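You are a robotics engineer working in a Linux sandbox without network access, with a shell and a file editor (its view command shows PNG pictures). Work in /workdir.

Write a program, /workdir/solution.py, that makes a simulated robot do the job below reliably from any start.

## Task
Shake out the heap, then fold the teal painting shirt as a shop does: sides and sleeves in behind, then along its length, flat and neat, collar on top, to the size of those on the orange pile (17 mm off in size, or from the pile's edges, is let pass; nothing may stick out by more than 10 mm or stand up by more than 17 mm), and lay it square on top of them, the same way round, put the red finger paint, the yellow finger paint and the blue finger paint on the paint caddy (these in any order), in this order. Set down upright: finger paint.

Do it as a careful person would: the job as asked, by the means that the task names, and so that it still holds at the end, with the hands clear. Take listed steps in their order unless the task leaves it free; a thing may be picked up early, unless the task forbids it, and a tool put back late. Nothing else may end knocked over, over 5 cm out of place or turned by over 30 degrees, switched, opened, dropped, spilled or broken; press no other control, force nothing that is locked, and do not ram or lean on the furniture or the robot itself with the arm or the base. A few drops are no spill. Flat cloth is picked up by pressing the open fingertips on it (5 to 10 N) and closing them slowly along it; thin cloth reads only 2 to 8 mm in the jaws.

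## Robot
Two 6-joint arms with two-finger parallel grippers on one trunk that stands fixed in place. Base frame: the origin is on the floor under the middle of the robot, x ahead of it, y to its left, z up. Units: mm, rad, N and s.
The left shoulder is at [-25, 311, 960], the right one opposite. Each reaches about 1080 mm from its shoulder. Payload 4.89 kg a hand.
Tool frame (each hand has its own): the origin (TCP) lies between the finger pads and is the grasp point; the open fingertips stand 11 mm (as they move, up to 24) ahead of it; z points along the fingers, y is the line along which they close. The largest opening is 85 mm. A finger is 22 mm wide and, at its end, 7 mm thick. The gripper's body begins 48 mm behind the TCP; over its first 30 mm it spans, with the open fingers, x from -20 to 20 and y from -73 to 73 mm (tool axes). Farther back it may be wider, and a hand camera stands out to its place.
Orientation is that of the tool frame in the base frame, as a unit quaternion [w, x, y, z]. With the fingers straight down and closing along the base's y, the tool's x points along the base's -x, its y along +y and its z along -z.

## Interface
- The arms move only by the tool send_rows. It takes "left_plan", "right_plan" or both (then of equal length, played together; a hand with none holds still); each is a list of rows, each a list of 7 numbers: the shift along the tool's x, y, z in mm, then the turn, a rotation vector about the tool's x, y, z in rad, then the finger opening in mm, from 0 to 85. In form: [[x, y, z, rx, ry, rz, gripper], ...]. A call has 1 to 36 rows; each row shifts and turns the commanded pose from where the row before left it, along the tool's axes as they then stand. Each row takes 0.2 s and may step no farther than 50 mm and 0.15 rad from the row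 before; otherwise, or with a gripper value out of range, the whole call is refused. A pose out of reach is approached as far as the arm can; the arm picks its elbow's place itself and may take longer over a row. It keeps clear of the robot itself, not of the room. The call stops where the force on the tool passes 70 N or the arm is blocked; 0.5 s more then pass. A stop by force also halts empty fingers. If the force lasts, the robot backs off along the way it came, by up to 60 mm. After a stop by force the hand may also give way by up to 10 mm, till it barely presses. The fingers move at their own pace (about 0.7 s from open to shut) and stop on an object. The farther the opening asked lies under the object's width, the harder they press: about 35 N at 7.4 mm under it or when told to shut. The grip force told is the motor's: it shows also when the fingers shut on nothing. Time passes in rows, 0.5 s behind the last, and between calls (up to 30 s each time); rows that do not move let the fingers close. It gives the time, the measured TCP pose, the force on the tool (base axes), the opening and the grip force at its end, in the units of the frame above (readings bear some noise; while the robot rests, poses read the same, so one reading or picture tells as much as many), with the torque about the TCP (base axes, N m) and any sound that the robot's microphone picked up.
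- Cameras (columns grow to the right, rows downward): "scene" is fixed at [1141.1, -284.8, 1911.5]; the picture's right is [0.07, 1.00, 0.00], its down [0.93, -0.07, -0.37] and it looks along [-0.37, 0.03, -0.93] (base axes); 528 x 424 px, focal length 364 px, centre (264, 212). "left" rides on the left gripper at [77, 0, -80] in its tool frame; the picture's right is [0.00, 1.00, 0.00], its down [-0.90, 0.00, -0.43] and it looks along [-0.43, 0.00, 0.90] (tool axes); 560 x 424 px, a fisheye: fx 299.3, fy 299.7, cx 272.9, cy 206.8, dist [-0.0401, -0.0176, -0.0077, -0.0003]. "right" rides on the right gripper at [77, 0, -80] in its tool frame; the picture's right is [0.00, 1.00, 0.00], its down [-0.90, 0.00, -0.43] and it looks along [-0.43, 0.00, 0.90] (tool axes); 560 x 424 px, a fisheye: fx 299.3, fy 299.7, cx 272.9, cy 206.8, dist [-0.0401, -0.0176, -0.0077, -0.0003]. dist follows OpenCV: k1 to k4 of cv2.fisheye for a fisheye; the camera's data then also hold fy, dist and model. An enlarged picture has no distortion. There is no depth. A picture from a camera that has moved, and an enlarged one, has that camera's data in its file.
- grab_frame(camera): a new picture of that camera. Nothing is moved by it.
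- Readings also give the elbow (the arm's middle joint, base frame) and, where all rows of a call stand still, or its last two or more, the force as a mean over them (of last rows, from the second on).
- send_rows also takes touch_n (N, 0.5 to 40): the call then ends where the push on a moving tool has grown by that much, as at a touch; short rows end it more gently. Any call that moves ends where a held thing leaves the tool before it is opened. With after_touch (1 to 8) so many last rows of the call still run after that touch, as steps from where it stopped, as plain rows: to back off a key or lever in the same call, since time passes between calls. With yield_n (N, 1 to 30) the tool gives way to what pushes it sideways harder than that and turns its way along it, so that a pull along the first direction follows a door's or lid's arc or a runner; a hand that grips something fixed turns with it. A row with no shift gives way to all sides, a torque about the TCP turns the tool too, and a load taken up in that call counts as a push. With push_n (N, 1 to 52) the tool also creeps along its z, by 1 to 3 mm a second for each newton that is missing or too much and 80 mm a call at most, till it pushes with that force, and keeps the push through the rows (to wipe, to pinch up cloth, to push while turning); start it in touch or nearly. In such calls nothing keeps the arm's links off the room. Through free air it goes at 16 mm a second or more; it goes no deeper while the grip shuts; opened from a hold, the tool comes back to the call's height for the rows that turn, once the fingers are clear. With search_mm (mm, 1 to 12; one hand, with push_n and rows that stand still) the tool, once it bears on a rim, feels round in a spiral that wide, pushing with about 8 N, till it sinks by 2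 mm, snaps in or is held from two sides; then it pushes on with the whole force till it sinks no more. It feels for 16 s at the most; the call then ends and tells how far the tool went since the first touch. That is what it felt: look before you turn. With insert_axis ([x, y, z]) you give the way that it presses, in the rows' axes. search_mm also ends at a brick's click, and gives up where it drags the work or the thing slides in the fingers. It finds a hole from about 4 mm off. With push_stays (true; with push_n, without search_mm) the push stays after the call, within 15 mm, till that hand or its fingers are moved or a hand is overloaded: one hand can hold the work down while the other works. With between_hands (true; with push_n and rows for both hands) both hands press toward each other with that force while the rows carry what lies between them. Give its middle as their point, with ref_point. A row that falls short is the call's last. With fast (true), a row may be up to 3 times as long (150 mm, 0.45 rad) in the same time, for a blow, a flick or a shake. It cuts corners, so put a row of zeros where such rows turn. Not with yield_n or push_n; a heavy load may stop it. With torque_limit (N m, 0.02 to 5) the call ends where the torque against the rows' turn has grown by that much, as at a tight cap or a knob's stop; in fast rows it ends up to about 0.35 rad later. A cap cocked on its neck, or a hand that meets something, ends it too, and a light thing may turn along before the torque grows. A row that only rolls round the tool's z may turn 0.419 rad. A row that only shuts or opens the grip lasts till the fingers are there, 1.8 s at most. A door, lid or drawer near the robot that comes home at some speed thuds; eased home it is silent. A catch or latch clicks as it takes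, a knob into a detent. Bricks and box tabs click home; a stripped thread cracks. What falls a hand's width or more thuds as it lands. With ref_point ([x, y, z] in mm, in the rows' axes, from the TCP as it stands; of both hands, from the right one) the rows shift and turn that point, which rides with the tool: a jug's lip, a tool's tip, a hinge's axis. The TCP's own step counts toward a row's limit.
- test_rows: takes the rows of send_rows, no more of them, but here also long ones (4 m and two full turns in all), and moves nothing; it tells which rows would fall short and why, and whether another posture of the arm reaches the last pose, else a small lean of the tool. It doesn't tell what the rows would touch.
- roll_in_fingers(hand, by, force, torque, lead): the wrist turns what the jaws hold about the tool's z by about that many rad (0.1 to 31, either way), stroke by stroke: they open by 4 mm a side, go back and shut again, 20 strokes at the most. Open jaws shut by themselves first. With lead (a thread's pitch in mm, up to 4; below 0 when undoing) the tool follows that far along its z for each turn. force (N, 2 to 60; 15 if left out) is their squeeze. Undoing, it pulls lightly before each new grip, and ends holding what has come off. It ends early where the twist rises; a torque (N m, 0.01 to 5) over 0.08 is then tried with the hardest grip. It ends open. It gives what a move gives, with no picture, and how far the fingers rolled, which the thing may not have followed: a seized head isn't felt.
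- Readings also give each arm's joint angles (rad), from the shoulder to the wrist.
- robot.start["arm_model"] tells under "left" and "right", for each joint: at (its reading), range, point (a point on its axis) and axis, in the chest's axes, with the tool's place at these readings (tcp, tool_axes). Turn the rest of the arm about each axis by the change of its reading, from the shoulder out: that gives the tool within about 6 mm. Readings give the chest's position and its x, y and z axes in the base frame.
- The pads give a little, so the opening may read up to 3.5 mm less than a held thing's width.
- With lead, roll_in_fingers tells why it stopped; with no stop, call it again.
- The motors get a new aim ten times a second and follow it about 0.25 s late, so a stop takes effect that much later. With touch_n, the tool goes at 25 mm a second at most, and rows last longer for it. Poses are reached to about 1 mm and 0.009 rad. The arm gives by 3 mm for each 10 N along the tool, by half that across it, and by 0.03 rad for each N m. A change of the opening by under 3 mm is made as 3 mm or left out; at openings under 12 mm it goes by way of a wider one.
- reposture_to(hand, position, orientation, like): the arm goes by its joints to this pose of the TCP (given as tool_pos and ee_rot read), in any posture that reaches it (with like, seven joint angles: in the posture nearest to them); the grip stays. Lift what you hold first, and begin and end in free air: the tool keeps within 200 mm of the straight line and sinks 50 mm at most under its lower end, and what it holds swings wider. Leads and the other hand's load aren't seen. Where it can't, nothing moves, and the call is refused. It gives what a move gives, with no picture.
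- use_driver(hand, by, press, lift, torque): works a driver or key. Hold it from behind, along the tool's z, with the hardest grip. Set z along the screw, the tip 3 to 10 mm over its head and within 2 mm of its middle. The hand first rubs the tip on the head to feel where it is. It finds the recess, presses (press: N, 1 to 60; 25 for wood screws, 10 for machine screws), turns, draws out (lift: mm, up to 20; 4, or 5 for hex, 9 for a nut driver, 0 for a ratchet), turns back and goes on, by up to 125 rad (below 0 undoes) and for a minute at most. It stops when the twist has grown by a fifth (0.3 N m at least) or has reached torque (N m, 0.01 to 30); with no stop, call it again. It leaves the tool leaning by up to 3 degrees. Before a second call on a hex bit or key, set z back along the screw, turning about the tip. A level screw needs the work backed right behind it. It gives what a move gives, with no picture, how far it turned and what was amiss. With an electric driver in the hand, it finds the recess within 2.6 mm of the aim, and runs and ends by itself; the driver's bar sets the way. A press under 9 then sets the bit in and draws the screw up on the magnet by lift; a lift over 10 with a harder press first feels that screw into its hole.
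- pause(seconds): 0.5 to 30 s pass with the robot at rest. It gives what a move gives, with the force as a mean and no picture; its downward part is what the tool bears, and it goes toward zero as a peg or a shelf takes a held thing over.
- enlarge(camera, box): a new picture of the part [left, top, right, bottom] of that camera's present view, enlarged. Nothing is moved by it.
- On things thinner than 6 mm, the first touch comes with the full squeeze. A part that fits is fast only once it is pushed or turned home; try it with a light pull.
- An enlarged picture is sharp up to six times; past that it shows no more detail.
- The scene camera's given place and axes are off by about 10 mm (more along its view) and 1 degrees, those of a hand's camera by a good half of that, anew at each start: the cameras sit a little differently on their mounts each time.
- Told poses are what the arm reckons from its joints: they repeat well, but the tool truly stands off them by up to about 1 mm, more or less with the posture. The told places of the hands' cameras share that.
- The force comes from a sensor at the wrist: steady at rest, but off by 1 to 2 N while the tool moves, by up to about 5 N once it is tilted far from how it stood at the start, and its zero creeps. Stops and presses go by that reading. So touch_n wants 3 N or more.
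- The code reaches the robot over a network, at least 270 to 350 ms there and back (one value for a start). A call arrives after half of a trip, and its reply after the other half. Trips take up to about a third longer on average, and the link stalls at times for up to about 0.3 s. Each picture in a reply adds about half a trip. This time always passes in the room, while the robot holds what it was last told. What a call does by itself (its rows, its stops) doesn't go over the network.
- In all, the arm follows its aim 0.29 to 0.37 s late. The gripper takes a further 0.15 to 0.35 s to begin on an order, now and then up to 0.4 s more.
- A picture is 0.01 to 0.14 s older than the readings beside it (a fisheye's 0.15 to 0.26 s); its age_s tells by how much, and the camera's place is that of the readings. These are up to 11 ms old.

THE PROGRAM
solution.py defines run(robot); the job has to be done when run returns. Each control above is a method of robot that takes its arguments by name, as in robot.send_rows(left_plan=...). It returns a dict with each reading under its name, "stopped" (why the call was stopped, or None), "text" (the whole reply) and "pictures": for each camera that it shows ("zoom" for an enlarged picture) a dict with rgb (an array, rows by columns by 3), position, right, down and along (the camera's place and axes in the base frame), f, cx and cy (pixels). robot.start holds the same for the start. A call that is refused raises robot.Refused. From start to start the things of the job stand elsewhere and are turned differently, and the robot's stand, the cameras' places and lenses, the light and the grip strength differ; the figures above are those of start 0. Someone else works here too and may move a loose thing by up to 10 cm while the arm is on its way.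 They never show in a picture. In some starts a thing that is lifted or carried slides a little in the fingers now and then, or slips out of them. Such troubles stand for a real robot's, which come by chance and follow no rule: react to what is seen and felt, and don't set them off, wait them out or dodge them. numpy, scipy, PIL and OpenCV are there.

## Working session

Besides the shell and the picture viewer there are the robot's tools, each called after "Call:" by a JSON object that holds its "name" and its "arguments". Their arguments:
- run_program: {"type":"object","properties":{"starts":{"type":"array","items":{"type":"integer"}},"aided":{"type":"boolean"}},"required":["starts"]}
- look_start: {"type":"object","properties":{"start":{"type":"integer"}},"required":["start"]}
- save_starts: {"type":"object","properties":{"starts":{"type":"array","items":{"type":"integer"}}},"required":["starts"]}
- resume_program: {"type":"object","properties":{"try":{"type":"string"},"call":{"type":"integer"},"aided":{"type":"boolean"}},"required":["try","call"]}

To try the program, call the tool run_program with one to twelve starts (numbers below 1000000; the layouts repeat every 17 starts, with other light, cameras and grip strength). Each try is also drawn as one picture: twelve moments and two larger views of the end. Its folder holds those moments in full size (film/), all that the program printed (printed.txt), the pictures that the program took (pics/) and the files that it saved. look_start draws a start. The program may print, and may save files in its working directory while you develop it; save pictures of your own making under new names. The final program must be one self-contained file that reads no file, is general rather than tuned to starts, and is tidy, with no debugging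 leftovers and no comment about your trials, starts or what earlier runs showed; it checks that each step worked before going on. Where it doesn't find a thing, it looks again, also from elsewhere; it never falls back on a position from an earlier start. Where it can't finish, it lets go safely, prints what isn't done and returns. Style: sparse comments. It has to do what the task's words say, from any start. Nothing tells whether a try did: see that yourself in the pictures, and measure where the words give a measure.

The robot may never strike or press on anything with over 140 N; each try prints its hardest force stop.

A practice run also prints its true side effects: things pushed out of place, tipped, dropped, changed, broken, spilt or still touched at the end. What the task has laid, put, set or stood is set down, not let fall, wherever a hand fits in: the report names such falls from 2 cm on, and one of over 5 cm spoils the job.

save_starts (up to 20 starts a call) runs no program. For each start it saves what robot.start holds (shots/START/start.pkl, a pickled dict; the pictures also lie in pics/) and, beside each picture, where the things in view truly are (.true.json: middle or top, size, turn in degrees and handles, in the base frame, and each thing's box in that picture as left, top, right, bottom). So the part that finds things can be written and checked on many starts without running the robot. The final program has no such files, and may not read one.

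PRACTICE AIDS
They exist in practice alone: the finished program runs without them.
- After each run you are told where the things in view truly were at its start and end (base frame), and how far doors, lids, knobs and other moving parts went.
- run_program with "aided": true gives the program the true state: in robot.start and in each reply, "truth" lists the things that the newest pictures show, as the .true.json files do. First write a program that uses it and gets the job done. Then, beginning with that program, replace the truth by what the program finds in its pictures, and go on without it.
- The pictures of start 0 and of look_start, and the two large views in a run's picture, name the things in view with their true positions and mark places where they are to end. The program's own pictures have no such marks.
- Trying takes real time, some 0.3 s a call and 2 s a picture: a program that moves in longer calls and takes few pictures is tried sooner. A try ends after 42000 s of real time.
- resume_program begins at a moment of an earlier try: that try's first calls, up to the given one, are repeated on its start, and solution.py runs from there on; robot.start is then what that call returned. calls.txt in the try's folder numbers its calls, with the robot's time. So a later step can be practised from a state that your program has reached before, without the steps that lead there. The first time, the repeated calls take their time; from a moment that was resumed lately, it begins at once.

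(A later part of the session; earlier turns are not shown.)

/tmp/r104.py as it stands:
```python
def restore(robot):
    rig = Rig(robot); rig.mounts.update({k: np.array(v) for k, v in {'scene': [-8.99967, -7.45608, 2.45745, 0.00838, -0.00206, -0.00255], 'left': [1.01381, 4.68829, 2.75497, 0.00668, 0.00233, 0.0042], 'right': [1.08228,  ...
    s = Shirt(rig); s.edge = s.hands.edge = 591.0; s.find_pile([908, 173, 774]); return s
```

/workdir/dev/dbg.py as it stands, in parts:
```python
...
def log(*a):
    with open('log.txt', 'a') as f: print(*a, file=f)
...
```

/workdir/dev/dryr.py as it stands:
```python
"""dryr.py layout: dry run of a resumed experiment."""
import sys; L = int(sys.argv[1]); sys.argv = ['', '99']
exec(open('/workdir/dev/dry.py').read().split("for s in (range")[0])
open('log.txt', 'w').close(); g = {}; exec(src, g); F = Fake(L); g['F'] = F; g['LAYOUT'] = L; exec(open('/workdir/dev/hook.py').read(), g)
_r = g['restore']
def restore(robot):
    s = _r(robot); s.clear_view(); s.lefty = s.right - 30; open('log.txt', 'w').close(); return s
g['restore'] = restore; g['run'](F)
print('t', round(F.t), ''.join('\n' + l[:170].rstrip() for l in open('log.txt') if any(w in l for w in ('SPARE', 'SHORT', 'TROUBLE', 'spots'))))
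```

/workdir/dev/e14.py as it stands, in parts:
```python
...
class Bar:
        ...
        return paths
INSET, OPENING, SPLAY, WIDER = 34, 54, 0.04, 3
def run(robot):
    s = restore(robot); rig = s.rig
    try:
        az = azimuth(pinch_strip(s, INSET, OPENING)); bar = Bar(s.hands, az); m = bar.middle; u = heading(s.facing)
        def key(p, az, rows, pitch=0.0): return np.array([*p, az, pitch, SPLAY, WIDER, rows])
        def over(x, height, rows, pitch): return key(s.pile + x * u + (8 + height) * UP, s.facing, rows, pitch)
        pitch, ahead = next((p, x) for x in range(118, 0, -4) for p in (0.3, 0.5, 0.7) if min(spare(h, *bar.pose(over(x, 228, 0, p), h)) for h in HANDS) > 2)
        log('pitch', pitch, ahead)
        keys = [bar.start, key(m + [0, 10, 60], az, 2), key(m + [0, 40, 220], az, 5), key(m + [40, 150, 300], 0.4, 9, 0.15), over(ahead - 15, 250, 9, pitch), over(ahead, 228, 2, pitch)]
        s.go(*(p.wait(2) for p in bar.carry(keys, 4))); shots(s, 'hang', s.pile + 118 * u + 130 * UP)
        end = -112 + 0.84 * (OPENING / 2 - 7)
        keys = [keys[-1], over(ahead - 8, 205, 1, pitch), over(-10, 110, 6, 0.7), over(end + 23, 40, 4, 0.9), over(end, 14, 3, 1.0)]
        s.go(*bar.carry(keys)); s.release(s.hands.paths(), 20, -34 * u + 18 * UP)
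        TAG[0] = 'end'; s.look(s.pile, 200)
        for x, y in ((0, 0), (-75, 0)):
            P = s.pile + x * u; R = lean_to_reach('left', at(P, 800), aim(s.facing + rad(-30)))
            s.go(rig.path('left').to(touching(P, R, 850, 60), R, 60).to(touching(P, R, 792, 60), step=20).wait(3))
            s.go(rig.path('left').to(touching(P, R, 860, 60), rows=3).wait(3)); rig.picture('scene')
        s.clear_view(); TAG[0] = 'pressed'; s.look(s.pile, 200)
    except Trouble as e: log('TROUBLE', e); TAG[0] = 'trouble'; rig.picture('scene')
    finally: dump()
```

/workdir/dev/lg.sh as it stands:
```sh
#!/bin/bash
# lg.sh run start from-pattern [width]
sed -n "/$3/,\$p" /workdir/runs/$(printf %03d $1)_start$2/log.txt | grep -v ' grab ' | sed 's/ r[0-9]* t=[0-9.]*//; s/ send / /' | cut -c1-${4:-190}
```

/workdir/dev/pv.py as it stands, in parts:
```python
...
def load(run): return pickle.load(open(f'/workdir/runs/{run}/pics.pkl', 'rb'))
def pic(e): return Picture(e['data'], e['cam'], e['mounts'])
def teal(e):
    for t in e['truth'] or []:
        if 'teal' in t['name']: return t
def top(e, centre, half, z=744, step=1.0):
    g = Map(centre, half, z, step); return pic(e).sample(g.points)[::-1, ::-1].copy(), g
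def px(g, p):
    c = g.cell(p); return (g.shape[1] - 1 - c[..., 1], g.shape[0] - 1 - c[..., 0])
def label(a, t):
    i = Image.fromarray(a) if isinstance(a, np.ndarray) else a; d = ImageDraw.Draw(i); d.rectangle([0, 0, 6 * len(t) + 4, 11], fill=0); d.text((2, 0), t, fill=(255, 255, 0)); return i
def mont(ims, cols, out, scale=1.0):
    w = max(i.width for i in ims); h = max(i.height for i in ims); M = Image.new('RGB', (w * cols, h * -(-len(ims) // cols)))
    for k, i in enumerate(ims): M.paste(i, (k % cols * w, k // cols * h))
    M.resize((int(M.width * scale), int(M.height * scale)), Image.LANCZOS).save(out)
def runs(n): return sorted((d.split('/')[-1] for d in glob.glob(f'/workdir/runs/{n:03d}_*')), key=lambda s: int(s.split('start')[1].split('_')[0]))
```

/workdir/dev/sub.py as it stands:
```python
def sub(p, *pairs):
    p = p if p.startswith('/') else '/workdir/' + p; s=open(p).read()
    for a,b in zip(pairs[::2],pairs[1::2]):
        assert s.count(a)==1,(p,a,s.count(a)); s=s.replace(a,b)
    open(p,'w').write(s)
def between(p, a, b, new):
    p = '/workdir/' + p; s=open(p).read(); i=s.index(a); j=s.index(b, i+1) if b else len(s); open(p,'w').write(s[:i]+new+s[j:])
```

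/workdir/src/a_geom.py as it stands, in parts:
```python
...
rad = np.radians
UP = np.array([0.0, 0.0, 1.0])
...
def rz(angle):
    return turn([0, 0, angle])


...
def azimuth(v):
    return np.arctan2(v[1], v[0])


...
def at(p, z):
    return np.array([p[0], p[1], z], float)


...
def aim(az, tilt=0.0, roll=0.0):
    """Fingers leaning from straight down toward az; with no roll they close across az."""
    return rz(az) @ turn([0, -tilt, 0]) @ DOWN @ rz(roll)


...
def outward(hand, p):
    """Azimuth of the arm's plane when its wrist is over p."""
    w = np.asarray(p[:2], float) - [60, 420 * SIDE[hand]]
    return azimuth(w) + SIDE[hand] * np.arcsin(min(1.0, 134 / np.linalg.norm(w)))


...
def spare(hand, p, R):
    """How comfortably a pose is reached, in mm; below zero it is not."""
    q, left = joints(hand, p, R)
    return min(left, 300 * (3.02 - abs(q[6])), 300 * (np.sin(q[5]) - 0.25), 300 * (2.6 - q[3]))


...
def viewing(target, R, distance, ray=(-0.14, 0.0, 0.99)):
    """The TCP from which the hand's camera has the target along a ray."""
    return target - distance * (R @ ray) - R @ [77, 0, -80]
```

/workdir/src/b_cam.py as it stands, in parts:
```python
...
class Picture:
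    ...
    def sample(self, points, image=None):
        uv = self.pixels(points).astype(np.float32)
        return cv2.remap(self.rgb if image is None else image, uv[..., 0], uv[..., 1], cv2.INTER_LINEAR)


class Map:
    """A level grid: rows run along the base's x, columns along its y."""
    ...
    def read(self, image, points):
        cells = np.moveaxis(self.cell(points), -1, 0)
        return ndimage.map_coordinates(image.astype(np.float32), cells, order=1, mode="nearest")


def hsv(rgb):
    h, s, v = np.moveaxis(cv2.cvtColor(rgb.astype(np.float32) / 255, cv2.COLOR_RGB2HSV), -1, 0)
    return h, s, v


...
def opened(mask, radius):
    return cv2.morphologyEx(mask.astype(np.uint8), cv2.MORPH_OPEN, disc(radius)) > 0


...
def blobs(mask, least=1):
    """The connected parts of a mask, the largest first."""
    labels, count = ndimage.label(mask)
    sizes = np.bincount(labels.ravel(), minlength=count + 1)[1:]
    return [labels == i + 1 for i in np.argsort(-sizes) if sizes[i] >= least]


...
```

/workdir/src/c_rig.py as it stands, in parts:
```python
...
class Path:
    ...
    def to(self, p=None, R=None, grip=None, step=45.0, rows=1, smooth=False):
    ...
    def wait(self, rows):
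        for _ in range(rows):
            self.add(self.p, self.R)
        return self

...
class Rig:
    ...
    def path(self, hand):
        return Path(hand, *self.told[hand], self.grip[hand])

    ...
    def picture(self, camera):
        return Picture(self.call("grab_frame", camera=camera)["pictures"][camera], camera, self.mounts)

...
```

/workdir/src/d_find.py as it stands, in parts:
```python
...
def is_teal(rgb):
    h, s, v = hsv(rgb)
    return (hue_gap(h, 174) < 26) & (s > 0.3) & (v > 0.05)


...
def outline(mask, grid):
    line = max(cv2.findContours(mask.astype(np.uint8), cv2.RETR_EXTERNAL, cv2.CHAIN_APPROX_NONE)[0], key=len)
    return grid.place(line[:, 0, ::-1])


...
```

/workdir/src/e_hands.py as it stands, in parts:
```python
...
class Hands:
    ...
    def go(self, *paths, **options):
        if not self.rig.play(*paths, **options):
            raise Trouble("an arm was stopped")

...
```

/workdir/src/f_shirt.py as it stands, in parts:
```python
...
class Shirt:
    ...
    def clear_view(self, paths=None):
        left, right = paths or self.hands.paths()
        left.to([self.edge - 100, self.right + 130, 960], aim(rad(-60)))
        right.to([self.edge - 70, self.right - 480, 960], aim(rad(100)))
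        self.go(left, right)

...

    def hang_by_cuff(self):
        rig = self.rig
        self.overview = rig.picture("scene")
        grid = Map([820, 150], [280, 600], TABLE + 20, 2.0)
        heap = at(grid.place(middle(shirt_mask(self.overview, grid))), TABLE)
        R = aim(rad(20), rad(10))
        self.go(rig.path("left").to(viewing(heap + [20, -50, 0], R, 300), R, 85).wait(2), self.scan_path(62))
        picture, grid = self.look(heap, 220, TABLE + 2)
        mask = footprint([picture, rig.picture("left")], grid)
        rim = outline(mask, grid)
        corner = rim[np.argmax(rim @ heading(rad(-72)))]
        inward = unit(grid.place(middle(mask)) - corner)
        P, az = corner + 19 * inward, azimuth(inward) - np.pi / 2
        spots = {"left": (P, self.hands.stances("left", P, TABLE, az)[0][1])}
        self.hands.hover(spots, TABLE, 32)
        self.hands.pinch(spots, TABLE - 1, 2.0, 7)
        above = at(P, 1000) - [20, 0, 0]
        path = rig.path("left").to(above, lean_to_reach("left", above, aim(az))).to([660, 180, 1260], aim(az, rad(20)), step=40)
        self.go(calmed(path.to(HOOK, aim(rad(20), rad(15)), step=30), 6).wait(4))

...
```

View /workdir/pics/st.png

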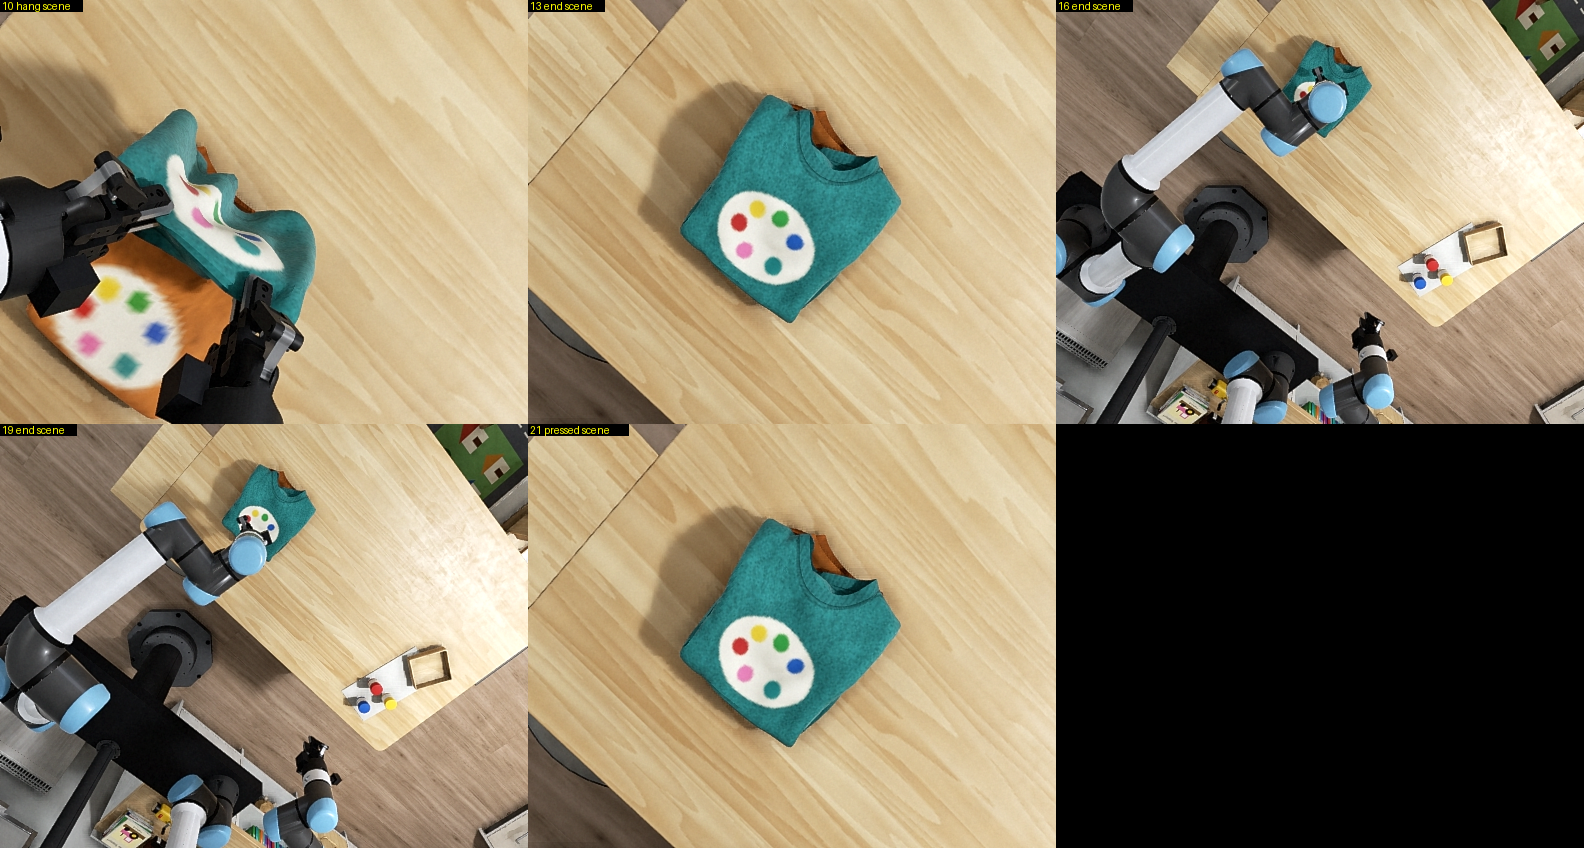

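```bash
cd /workdir
cat >> dev/dbg.py <<'EOF'
def stereo(s, tag, c, h='left', d=230):
    old = TAG[0]; TAG[0] = tag; rig = s.rig; az = outward(h, c)
    for off, tilt in ((0, 25), (0, 5), (35, 28), (-35, 28)):
        R = aim(az + rad(off), rad(tilt)); p = viewing(c, R, d, (-0.2, 0, 0.98))
        if spare(h, p, R) > 3: s.go(rig.path(h).to(p, R, 85).wait(2)); rig.picture(h)
    TAG[0] = old
EOF
cat > dev/hm.py <<'EOF'
"""hm.py run[,run] tag [starts]: height maps by plane sweep."""
exec(open('/workdir/dev/pv.py').read())
def heights(ps, place, zs):
    cost = []
    for z in zs:
        pts = place.copy(); pts[..., 2] = z; G = []; V = []
        for p in ps:
            rgb = p.sample(pts).astype(np.float32); g = np.log(rgb.sum(-1) + 20); g = cv2.GaussianBlur(g, (0, 0), .6) - cv2.GaussianBlur(g, (0, 0), 2.5)
            G.append(g / np.sqrt(cv2.GaussianBlur(g * g, (0, 0), 3) + 1e-5))
        cost.append(sum(cv2.GaussianBlur(a * b, (0, 0), 3.5) for i, a in enumerate(G) for b in G[:i]) / (len(G) * (len(G) - 1) / 2))
    cost = ndimage.gaussian_filter1d(np.array(cost), 0.8, axis=0); return ndimage.median_filter(zs[cost.argmax(0)], 7), cost.max(0)
ims = []; tag = sys.argv[2]; sel = sys.argv[3].split(',') if len(sys.argv) > 3 else None
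for r in [r for n in sys.argv[1].split(',') for r in runs(int(n))]:
    if sel and r.split('start')[1] not in sel: continue
    E = load(r); es = [e for e in E if e['tag'] == tag and e['cam'] != 'scene']
    if len(es) < 2: continue
    T = [teal(e) for e in es if teal(e)][-1]
    if tag == 'packet3d':
        P = [t for x in E for t in (x['truth'] or []) if 'folded' in t['name'] and t['centre'][2] > 765][-1]; c = at(P['centre'], 0); Rz = rz(rad([v for k, v in P.items() if 'turn' in k or 'yaw' in k][0] + 90)); g = Map([0, 0], [140, 130], 0); lo = 780
    else: c = at(T['centre'], 0); Rz = rz(np.pi / 2); g = Map([0, 0], [240, 130], 0); lo = 740
    place = g.points @ Rz.T + c; ps = [pic(e) for e in es]; Z, q = heights(ps, place, np.arange(738, lo + 62, 1.0))
    place[..., 2] = Z; rgb = ps[0].sample(place); ok = (q > 0.3) & (Z > lo + 1)
    m = ndimage.binary_fill_holes(blobs(opened(is_teal(rgb), 2))[0]); O = outline(opened(m, 3), g)
    col = cv2.applyColorMap(np.clip((Z - lo) * 255 / 50, 0, 255).astype(np.uint8), cv2.COLORMAP_TURBO)[..., ::-1] * (q > 0.2)[..., None]
    zz = Z[m & ok]; print(r, tag, 'top', T['top_z'], 'pct 10/50/90/99', np.percentile(zz, [10, 50, 90, 99]), f"x {O[:,0].min():.0f}..{O[:,0].max():.0f} y {O[:,1].min():.0f}..{O[:,1].max():.0f}")
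    im = label(np.concatenate([rgb[::-1, ::-1], col[::-1, ::-1].astype(np.uint8)], 1), f"{r} {T['top_z']}"); d = ImageDraw.Draw(im)
    if tag == 'packet3d': d.rectangle([*px(g, np.array([114.5, 94.5])), *px(g, np.array([-114.5, -94.5]))], outline='yellow')
    for i in range(40, g.shape[0] - 20, 35):
        for j in range(45, g.shape[1] - 30, 28):
            if m[::-1, ::-1][i, j]: d.text((g.shape[1] + j - 5, i - 5), f"{Z[::-1, ::-1][i, j] - lo:.0f}", fill='black')
    ims.append(im)
mont(ims, min(len(ims), 3), '/workdir/pics/st.png', 1.5 if len(ims) < 3 else 1.1)
EOF
python3 - <<'EOF'
exec(open('/workdir/dev/sub.py').read())
between('dev/e14.py', "        for x, y in ((0, 0)", "    except Trouble", "        stereo(s, 'packet3d', s.pile + 30 * UP)\n")
sub('dev/e14.py', "34, 54, 0.04, 3", "34, 54, 0.0, 3", "for p in (0.3, 0.5, 0.7)", "for p in (0.3, 0.5, 0.7, 0.9, 1.1, 1.3)", "for x in range(118, 0, -4)", "for x in range(112, 0, -4)",
 "over(-10, 110, 6, 0.7), over(end + 23, 40, 4, 0.9)", "over(-10, 110, 6, max(0.7, pitch)), over(end + 23, 40, 4, 1.0)",
 "        az = azimuth(pinch", "        stereo(s, 'strip3d', np.array([s.edge + 110, s.right - 210, 750]), 'right', 330); s.clear_view()\n        az = azimuth(pinch")
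EOF
dev/mk.sh /tmp/r104.py dev/e14.py && python3 dev/dryr.py 2; grep pitch /tmp/dry/log.txt
```

```text
t 60 
  spots ('left', [651, -157, 744], 'az', 0, 'tilt', 25) ('right', [752, -157, 744], 'az', -185, 'tilt', 15)
pitch 1.1 112
```

Call:
{"name": "resume_program", "arguments": {"try": "020_start104", "call": 61, "aided": true}}

```text
start 104: the program ran to its end; ended at 219 s after 30 calls; force stops 0; side effects: none; picture: runs/023_start104/film.png
truly, at the start (base frame, mm): teal painting shirt middle [747.0, 443.0, 772.0], its own corners (two of the hem, then the upper outer ends) [[660.0, 436.0, 742.0], [739.0, 448.0, 741.0], [785.0, 340.0, 741.0], [697.0, 522.0, 741.0]], the middle of its top edge [833.0, 407.0, 742.0], 21% lying open; finger paint middle [770.0, -502.0, 772.0], turned -99.0 degrees; paint caddy middle [947.0, -587.0, 761.0], turned -26.0 degrees; finger paint middle [768.0, -584.0, 772.0], turned 72.0 degrees; finger paint middle [692.0, -531.0, 772.0], turned -99.0 degrees; paint board middle [803.0, -550.0, 743.0], turned -99.0 degrees
truly, at the end (base frame, mm): teal painting shirt middle [906.0, 174.0, 797.0], its own corners (two of the hem, then the upper outer ends) [[968.0, 255.0, 795.0], [987.0, 119.0, 785.0], [948.0, 196.0, 807.0], [968.0, 153.0, 807.0]], the middle of its top edge [1015.0, 185.0, 784.0], 29% lying open; finger paint middle [770.0, -502.0, 772.0], turned -99.0 degrees; paint caddy middle [947.0, -587.0, 761.0], turned -26.0 degrees; finger paint middle [768.0, -584.0, 772.0], turned 72.0 degrees; finger paint middle [692.0, -531.0, 772.0], turned -99.0 degrees; folded painting shirt middle [907.0, 173.0, 771.0], turned -84.0 degrees; folded painting shirt middle [921.0, 169.0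, 750.0], turned -87.0 degrees; paint board middle [803.0, -550.0, 743.0], turned -99.0 degrees
```

```bash
cd /workdir; grep -A12 pitch runs/023_start104/log.txt | cut -c1-200 | head -5; python3 dev/pk2.py 23;  python3 dev/hm.py 23 strip3d; cp pics/st.png pics/st2.png; python3 dev/hm.py 23 packet3d
```

```text
pitch 1.1 96
18 send r89 t=195.9 |l[982,235,1018]F[0,2,0]o6.1|r[992,127,1019]F[2,-2,2]o6.1 T[1032,254,847][1030,134,825][1008,199,875][1032,155,876][1048,183,817] 0.12 1023
19 enla r3 t=None  T[1034,254,847][1031,134,825][1009,199,875][1033,155,876][1049,184,817] 0.12 1023
20 send r48 t=200.2 |l[792,218,807]F[1,1,1]o6.1|r[804,111,807]F[2,-1,2]o6.1 T[966,255,797][987,119,786][946,195,807][967,153,808][1015,186,784] 0.29 821
21 send r29 t=205.6 |l[492,208,960]F[0,0,0]o20.0|r[521,-402,960]F[0,0,0]o20.0 T[968,255,795][987,119,785][948,196,807][968,153,807][1015,185,784] 0.29 820
104 x -110..123 y -104..102 size 233x206 L [94, 96, 98, 102] R [-88, -92, -102, -104] top 820.0 h0 h1 n (69, 75, 795) (74, -62, 785) (109, 1, 784)
023_start104 strip3d top 771.0 pct 10/50/90/99 [749. 755. 761. 778.] x -228..199 y -90..94
023_start104 packet3d top 820.0 pct 10/50/90/99 [798. 812. 817. 819.] x -110..115 y -98..101
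```

View /workdir/pics/st.png

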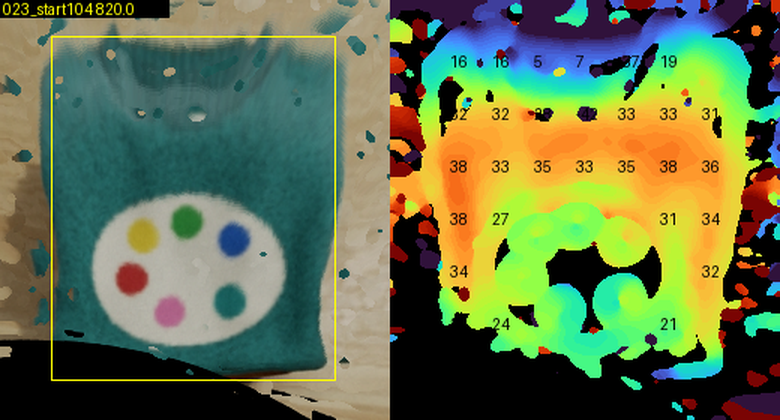

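View /workdir/pics/st2.png

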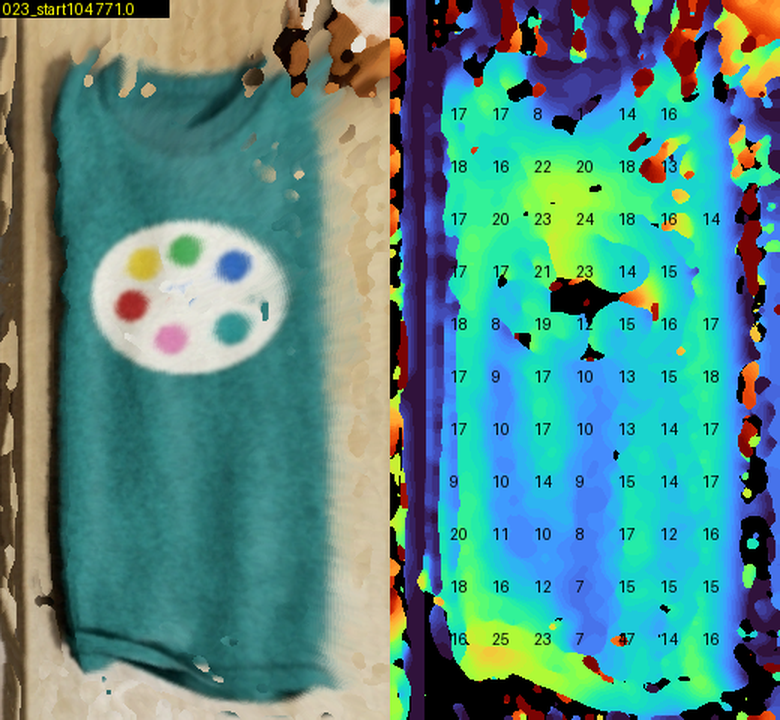

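```bash
cd /workdir
dev/lg.sh 20 108 "== turn_over" 200 | head -12; dev/lg.sh 20 105 "== turn_over" 200 | head -12 | tail -5; cat > /tmp/t.py <<'EOF'
exec(open('/workdir/dev/pv.py').read())
E = [e for e in load('020_start106') if e['tag'] == 'hang_by_cuff']; ims = []
for e in E:
    a, g = top(e, [735, 435], 220, 742); ims += [label(a, e['cam']), label((is_teal(a) * 255).astype(np.uint8)[..., None].repeat(3, 2), '')]
    h, s, v = hsv(a[200:240, 200:240]); print(e['cam'], np.median(h), np.median(s), np.median(v))
mont(ims, 6, '/workdir/pics/st.png', 0.6)
EOF
python3 /tmp/t.py; ls runs/020_start108/film
```

```text
== turn_over
  spots ('left', [703, -261, 744], 'az', -85, 'tilt', 10) ('right', [726, -541, 744], 'az', -265, 'tilt', 0)
39 |l[702,-267,803]F[0,1,0]o31.6|r[727,-540,802]F[0,0,0]o32.5
40 |l[703,-267,766]F[0,1,7]o32.0|r[727,-541,765]F[-1,1,7]o32.5 T[709,-560,741][686,-244,748][918,-169,793][916,-584,748][864,-376,746] 0.65 806
41 |l[703,-267,766]F[-1,1,7]o32.0|r[727,-541,765]F[-2,1,11]o32.8
42 |l[704,-267,768]F[1,1,9]o4.1|r[727,-541,766]F[-2,0,13]o5.6 T[726,-561,741][695,-253,750][919,-172,794][910,-589,747][854,-377,746] 0.64 806
43 |l[606,-185,1204]F[1,0,0]o3.6|r[611,-466,1206]F[0,0,-1]o4.8 T[610,-486,1180][601,-175,1181][598,-123,871][576,-493,847][627,-324,784] 0.14 1193
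45 |l[845,-163,872]F[0,2,2]o25.7|r[826,-527,865]F[0,0,0]o25.7 T[956,-447,750][849,-158,849][755,-122,751][718,-518,741][647,-320,744] 0.61 849
46 |l[492,-84,960]F[0,0,-1]o25.7|r[524,-694,962]F[1,0,0]o25.7 T[984,-365,761][781,-172,816][755,-122,751][718,-519,741][647,-320,744] 0.6 816
== fold_sides
42 |l[742,-265,768]F[0,1,8]o5.2|r[767,-541,766]F[0,-1,10]o4.4 T[767,-560,742][736,-252,749][1000,-181,791][963,-592,741][909,-380,746] 0.67 804
43 |l[657,-143,1199]F[0,0,-1]o3.2|r[660,-420,1206]F[0,0,0]o4.0 T[659,-440,1182][652,-132,1174][699,-102,857][623,-472,859][672,-281,782] 0.11 1193
45 |l[830,-119,902]F[-1,2,-1]o26.0|r[856,-492,879]F[0,0,1]o26.0 T[992,-404,749][893,-122,796][775,-105,761][759,-463,741][694,-273,742] 0.59 808
46 |l[544,-77,960]F[0,-1,0]o26.0|r[572,-686,961]F[0,0,0]o26.0
== fold_sides
scene 39.999596 0.13333306 0.078431375
scene 179.99818 0.025641013 0.23137255
left 176.52171 0.5982141 0.4117647
00_0s.png
01_6s.png
02_18s.png
03_18s.png
04_29s.png
05_42s.png
06_55s.png
07_65s.png
08_77s.png
09_84s.png
10_99s.png
11_116s.png
```

View /workdir/pics/st.png

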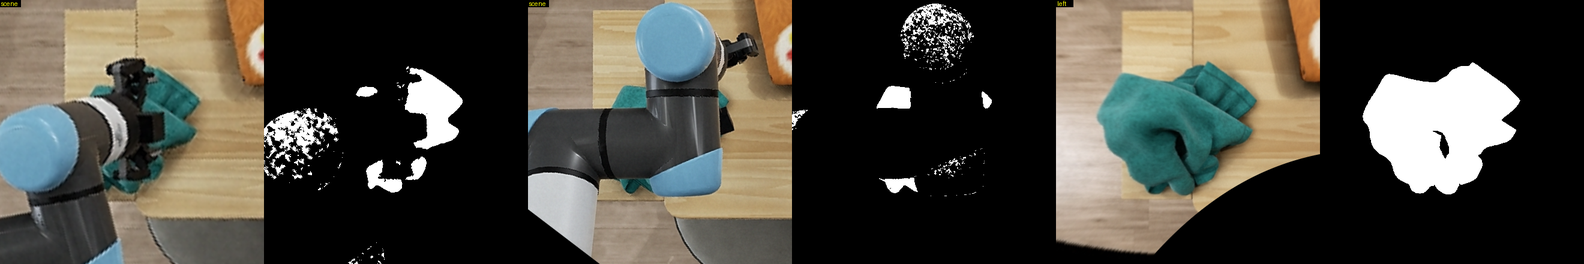

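```bash
cd /workdir && wc -l src/*.py dev/*.py
```

```text
   138 src/a_geom.py
   172 src/b_cam.py
   132 src/c_rig.py
   161 src/d_find.py
   157 src/e_hands.py
   252 src/f_shirt.py
     8 dev/all.py
    16 dev/arms.py
    66 dev/dbg.py
    25 dev/dry.py
     9 dev/dryr.py
    14 dev/e1.py
    23 dev/e10.py
    19 dev/e11.py
    19 dev/e12.py
    34 dev/e13.py
    45 dev/e14.py
    18 dev/e2.py
    40 dev/e3.py
    27 dev/e4.py
    20 dev/e5.py
    27 dev/e6.py
    60 dev/e7.py
     6 dev/e8.py
     6 dev/e9.py
    32 dev/hm.py
    21 dev/hook.py
    18 dev/kin.py
    14 dev/la.py
   108 dev/lib0.py
    16 dev/mid.py
    10 dev/mont.py
    11 dev/op.py
    19 dev/pf.py
     9 dev/pk.py
    17 dev/pk2.py
    20 dev/pv.py
    14 dev/room.py
     7 dev/rs.py
    13 dev/side.py
    16 dev/stages.py
     6 dev/starts.py
     7 dev/sub.py
    27 dev/tcal.py
     8 dev/tcuff.py
    18 dev/top.py
    22 dev/tpile.py
    18 dev/tspots.py
    30 dev/x1.py
    34 dev/x2.py
    60 dev/x3.py
    93 dev/x4.py
  2162 total
```

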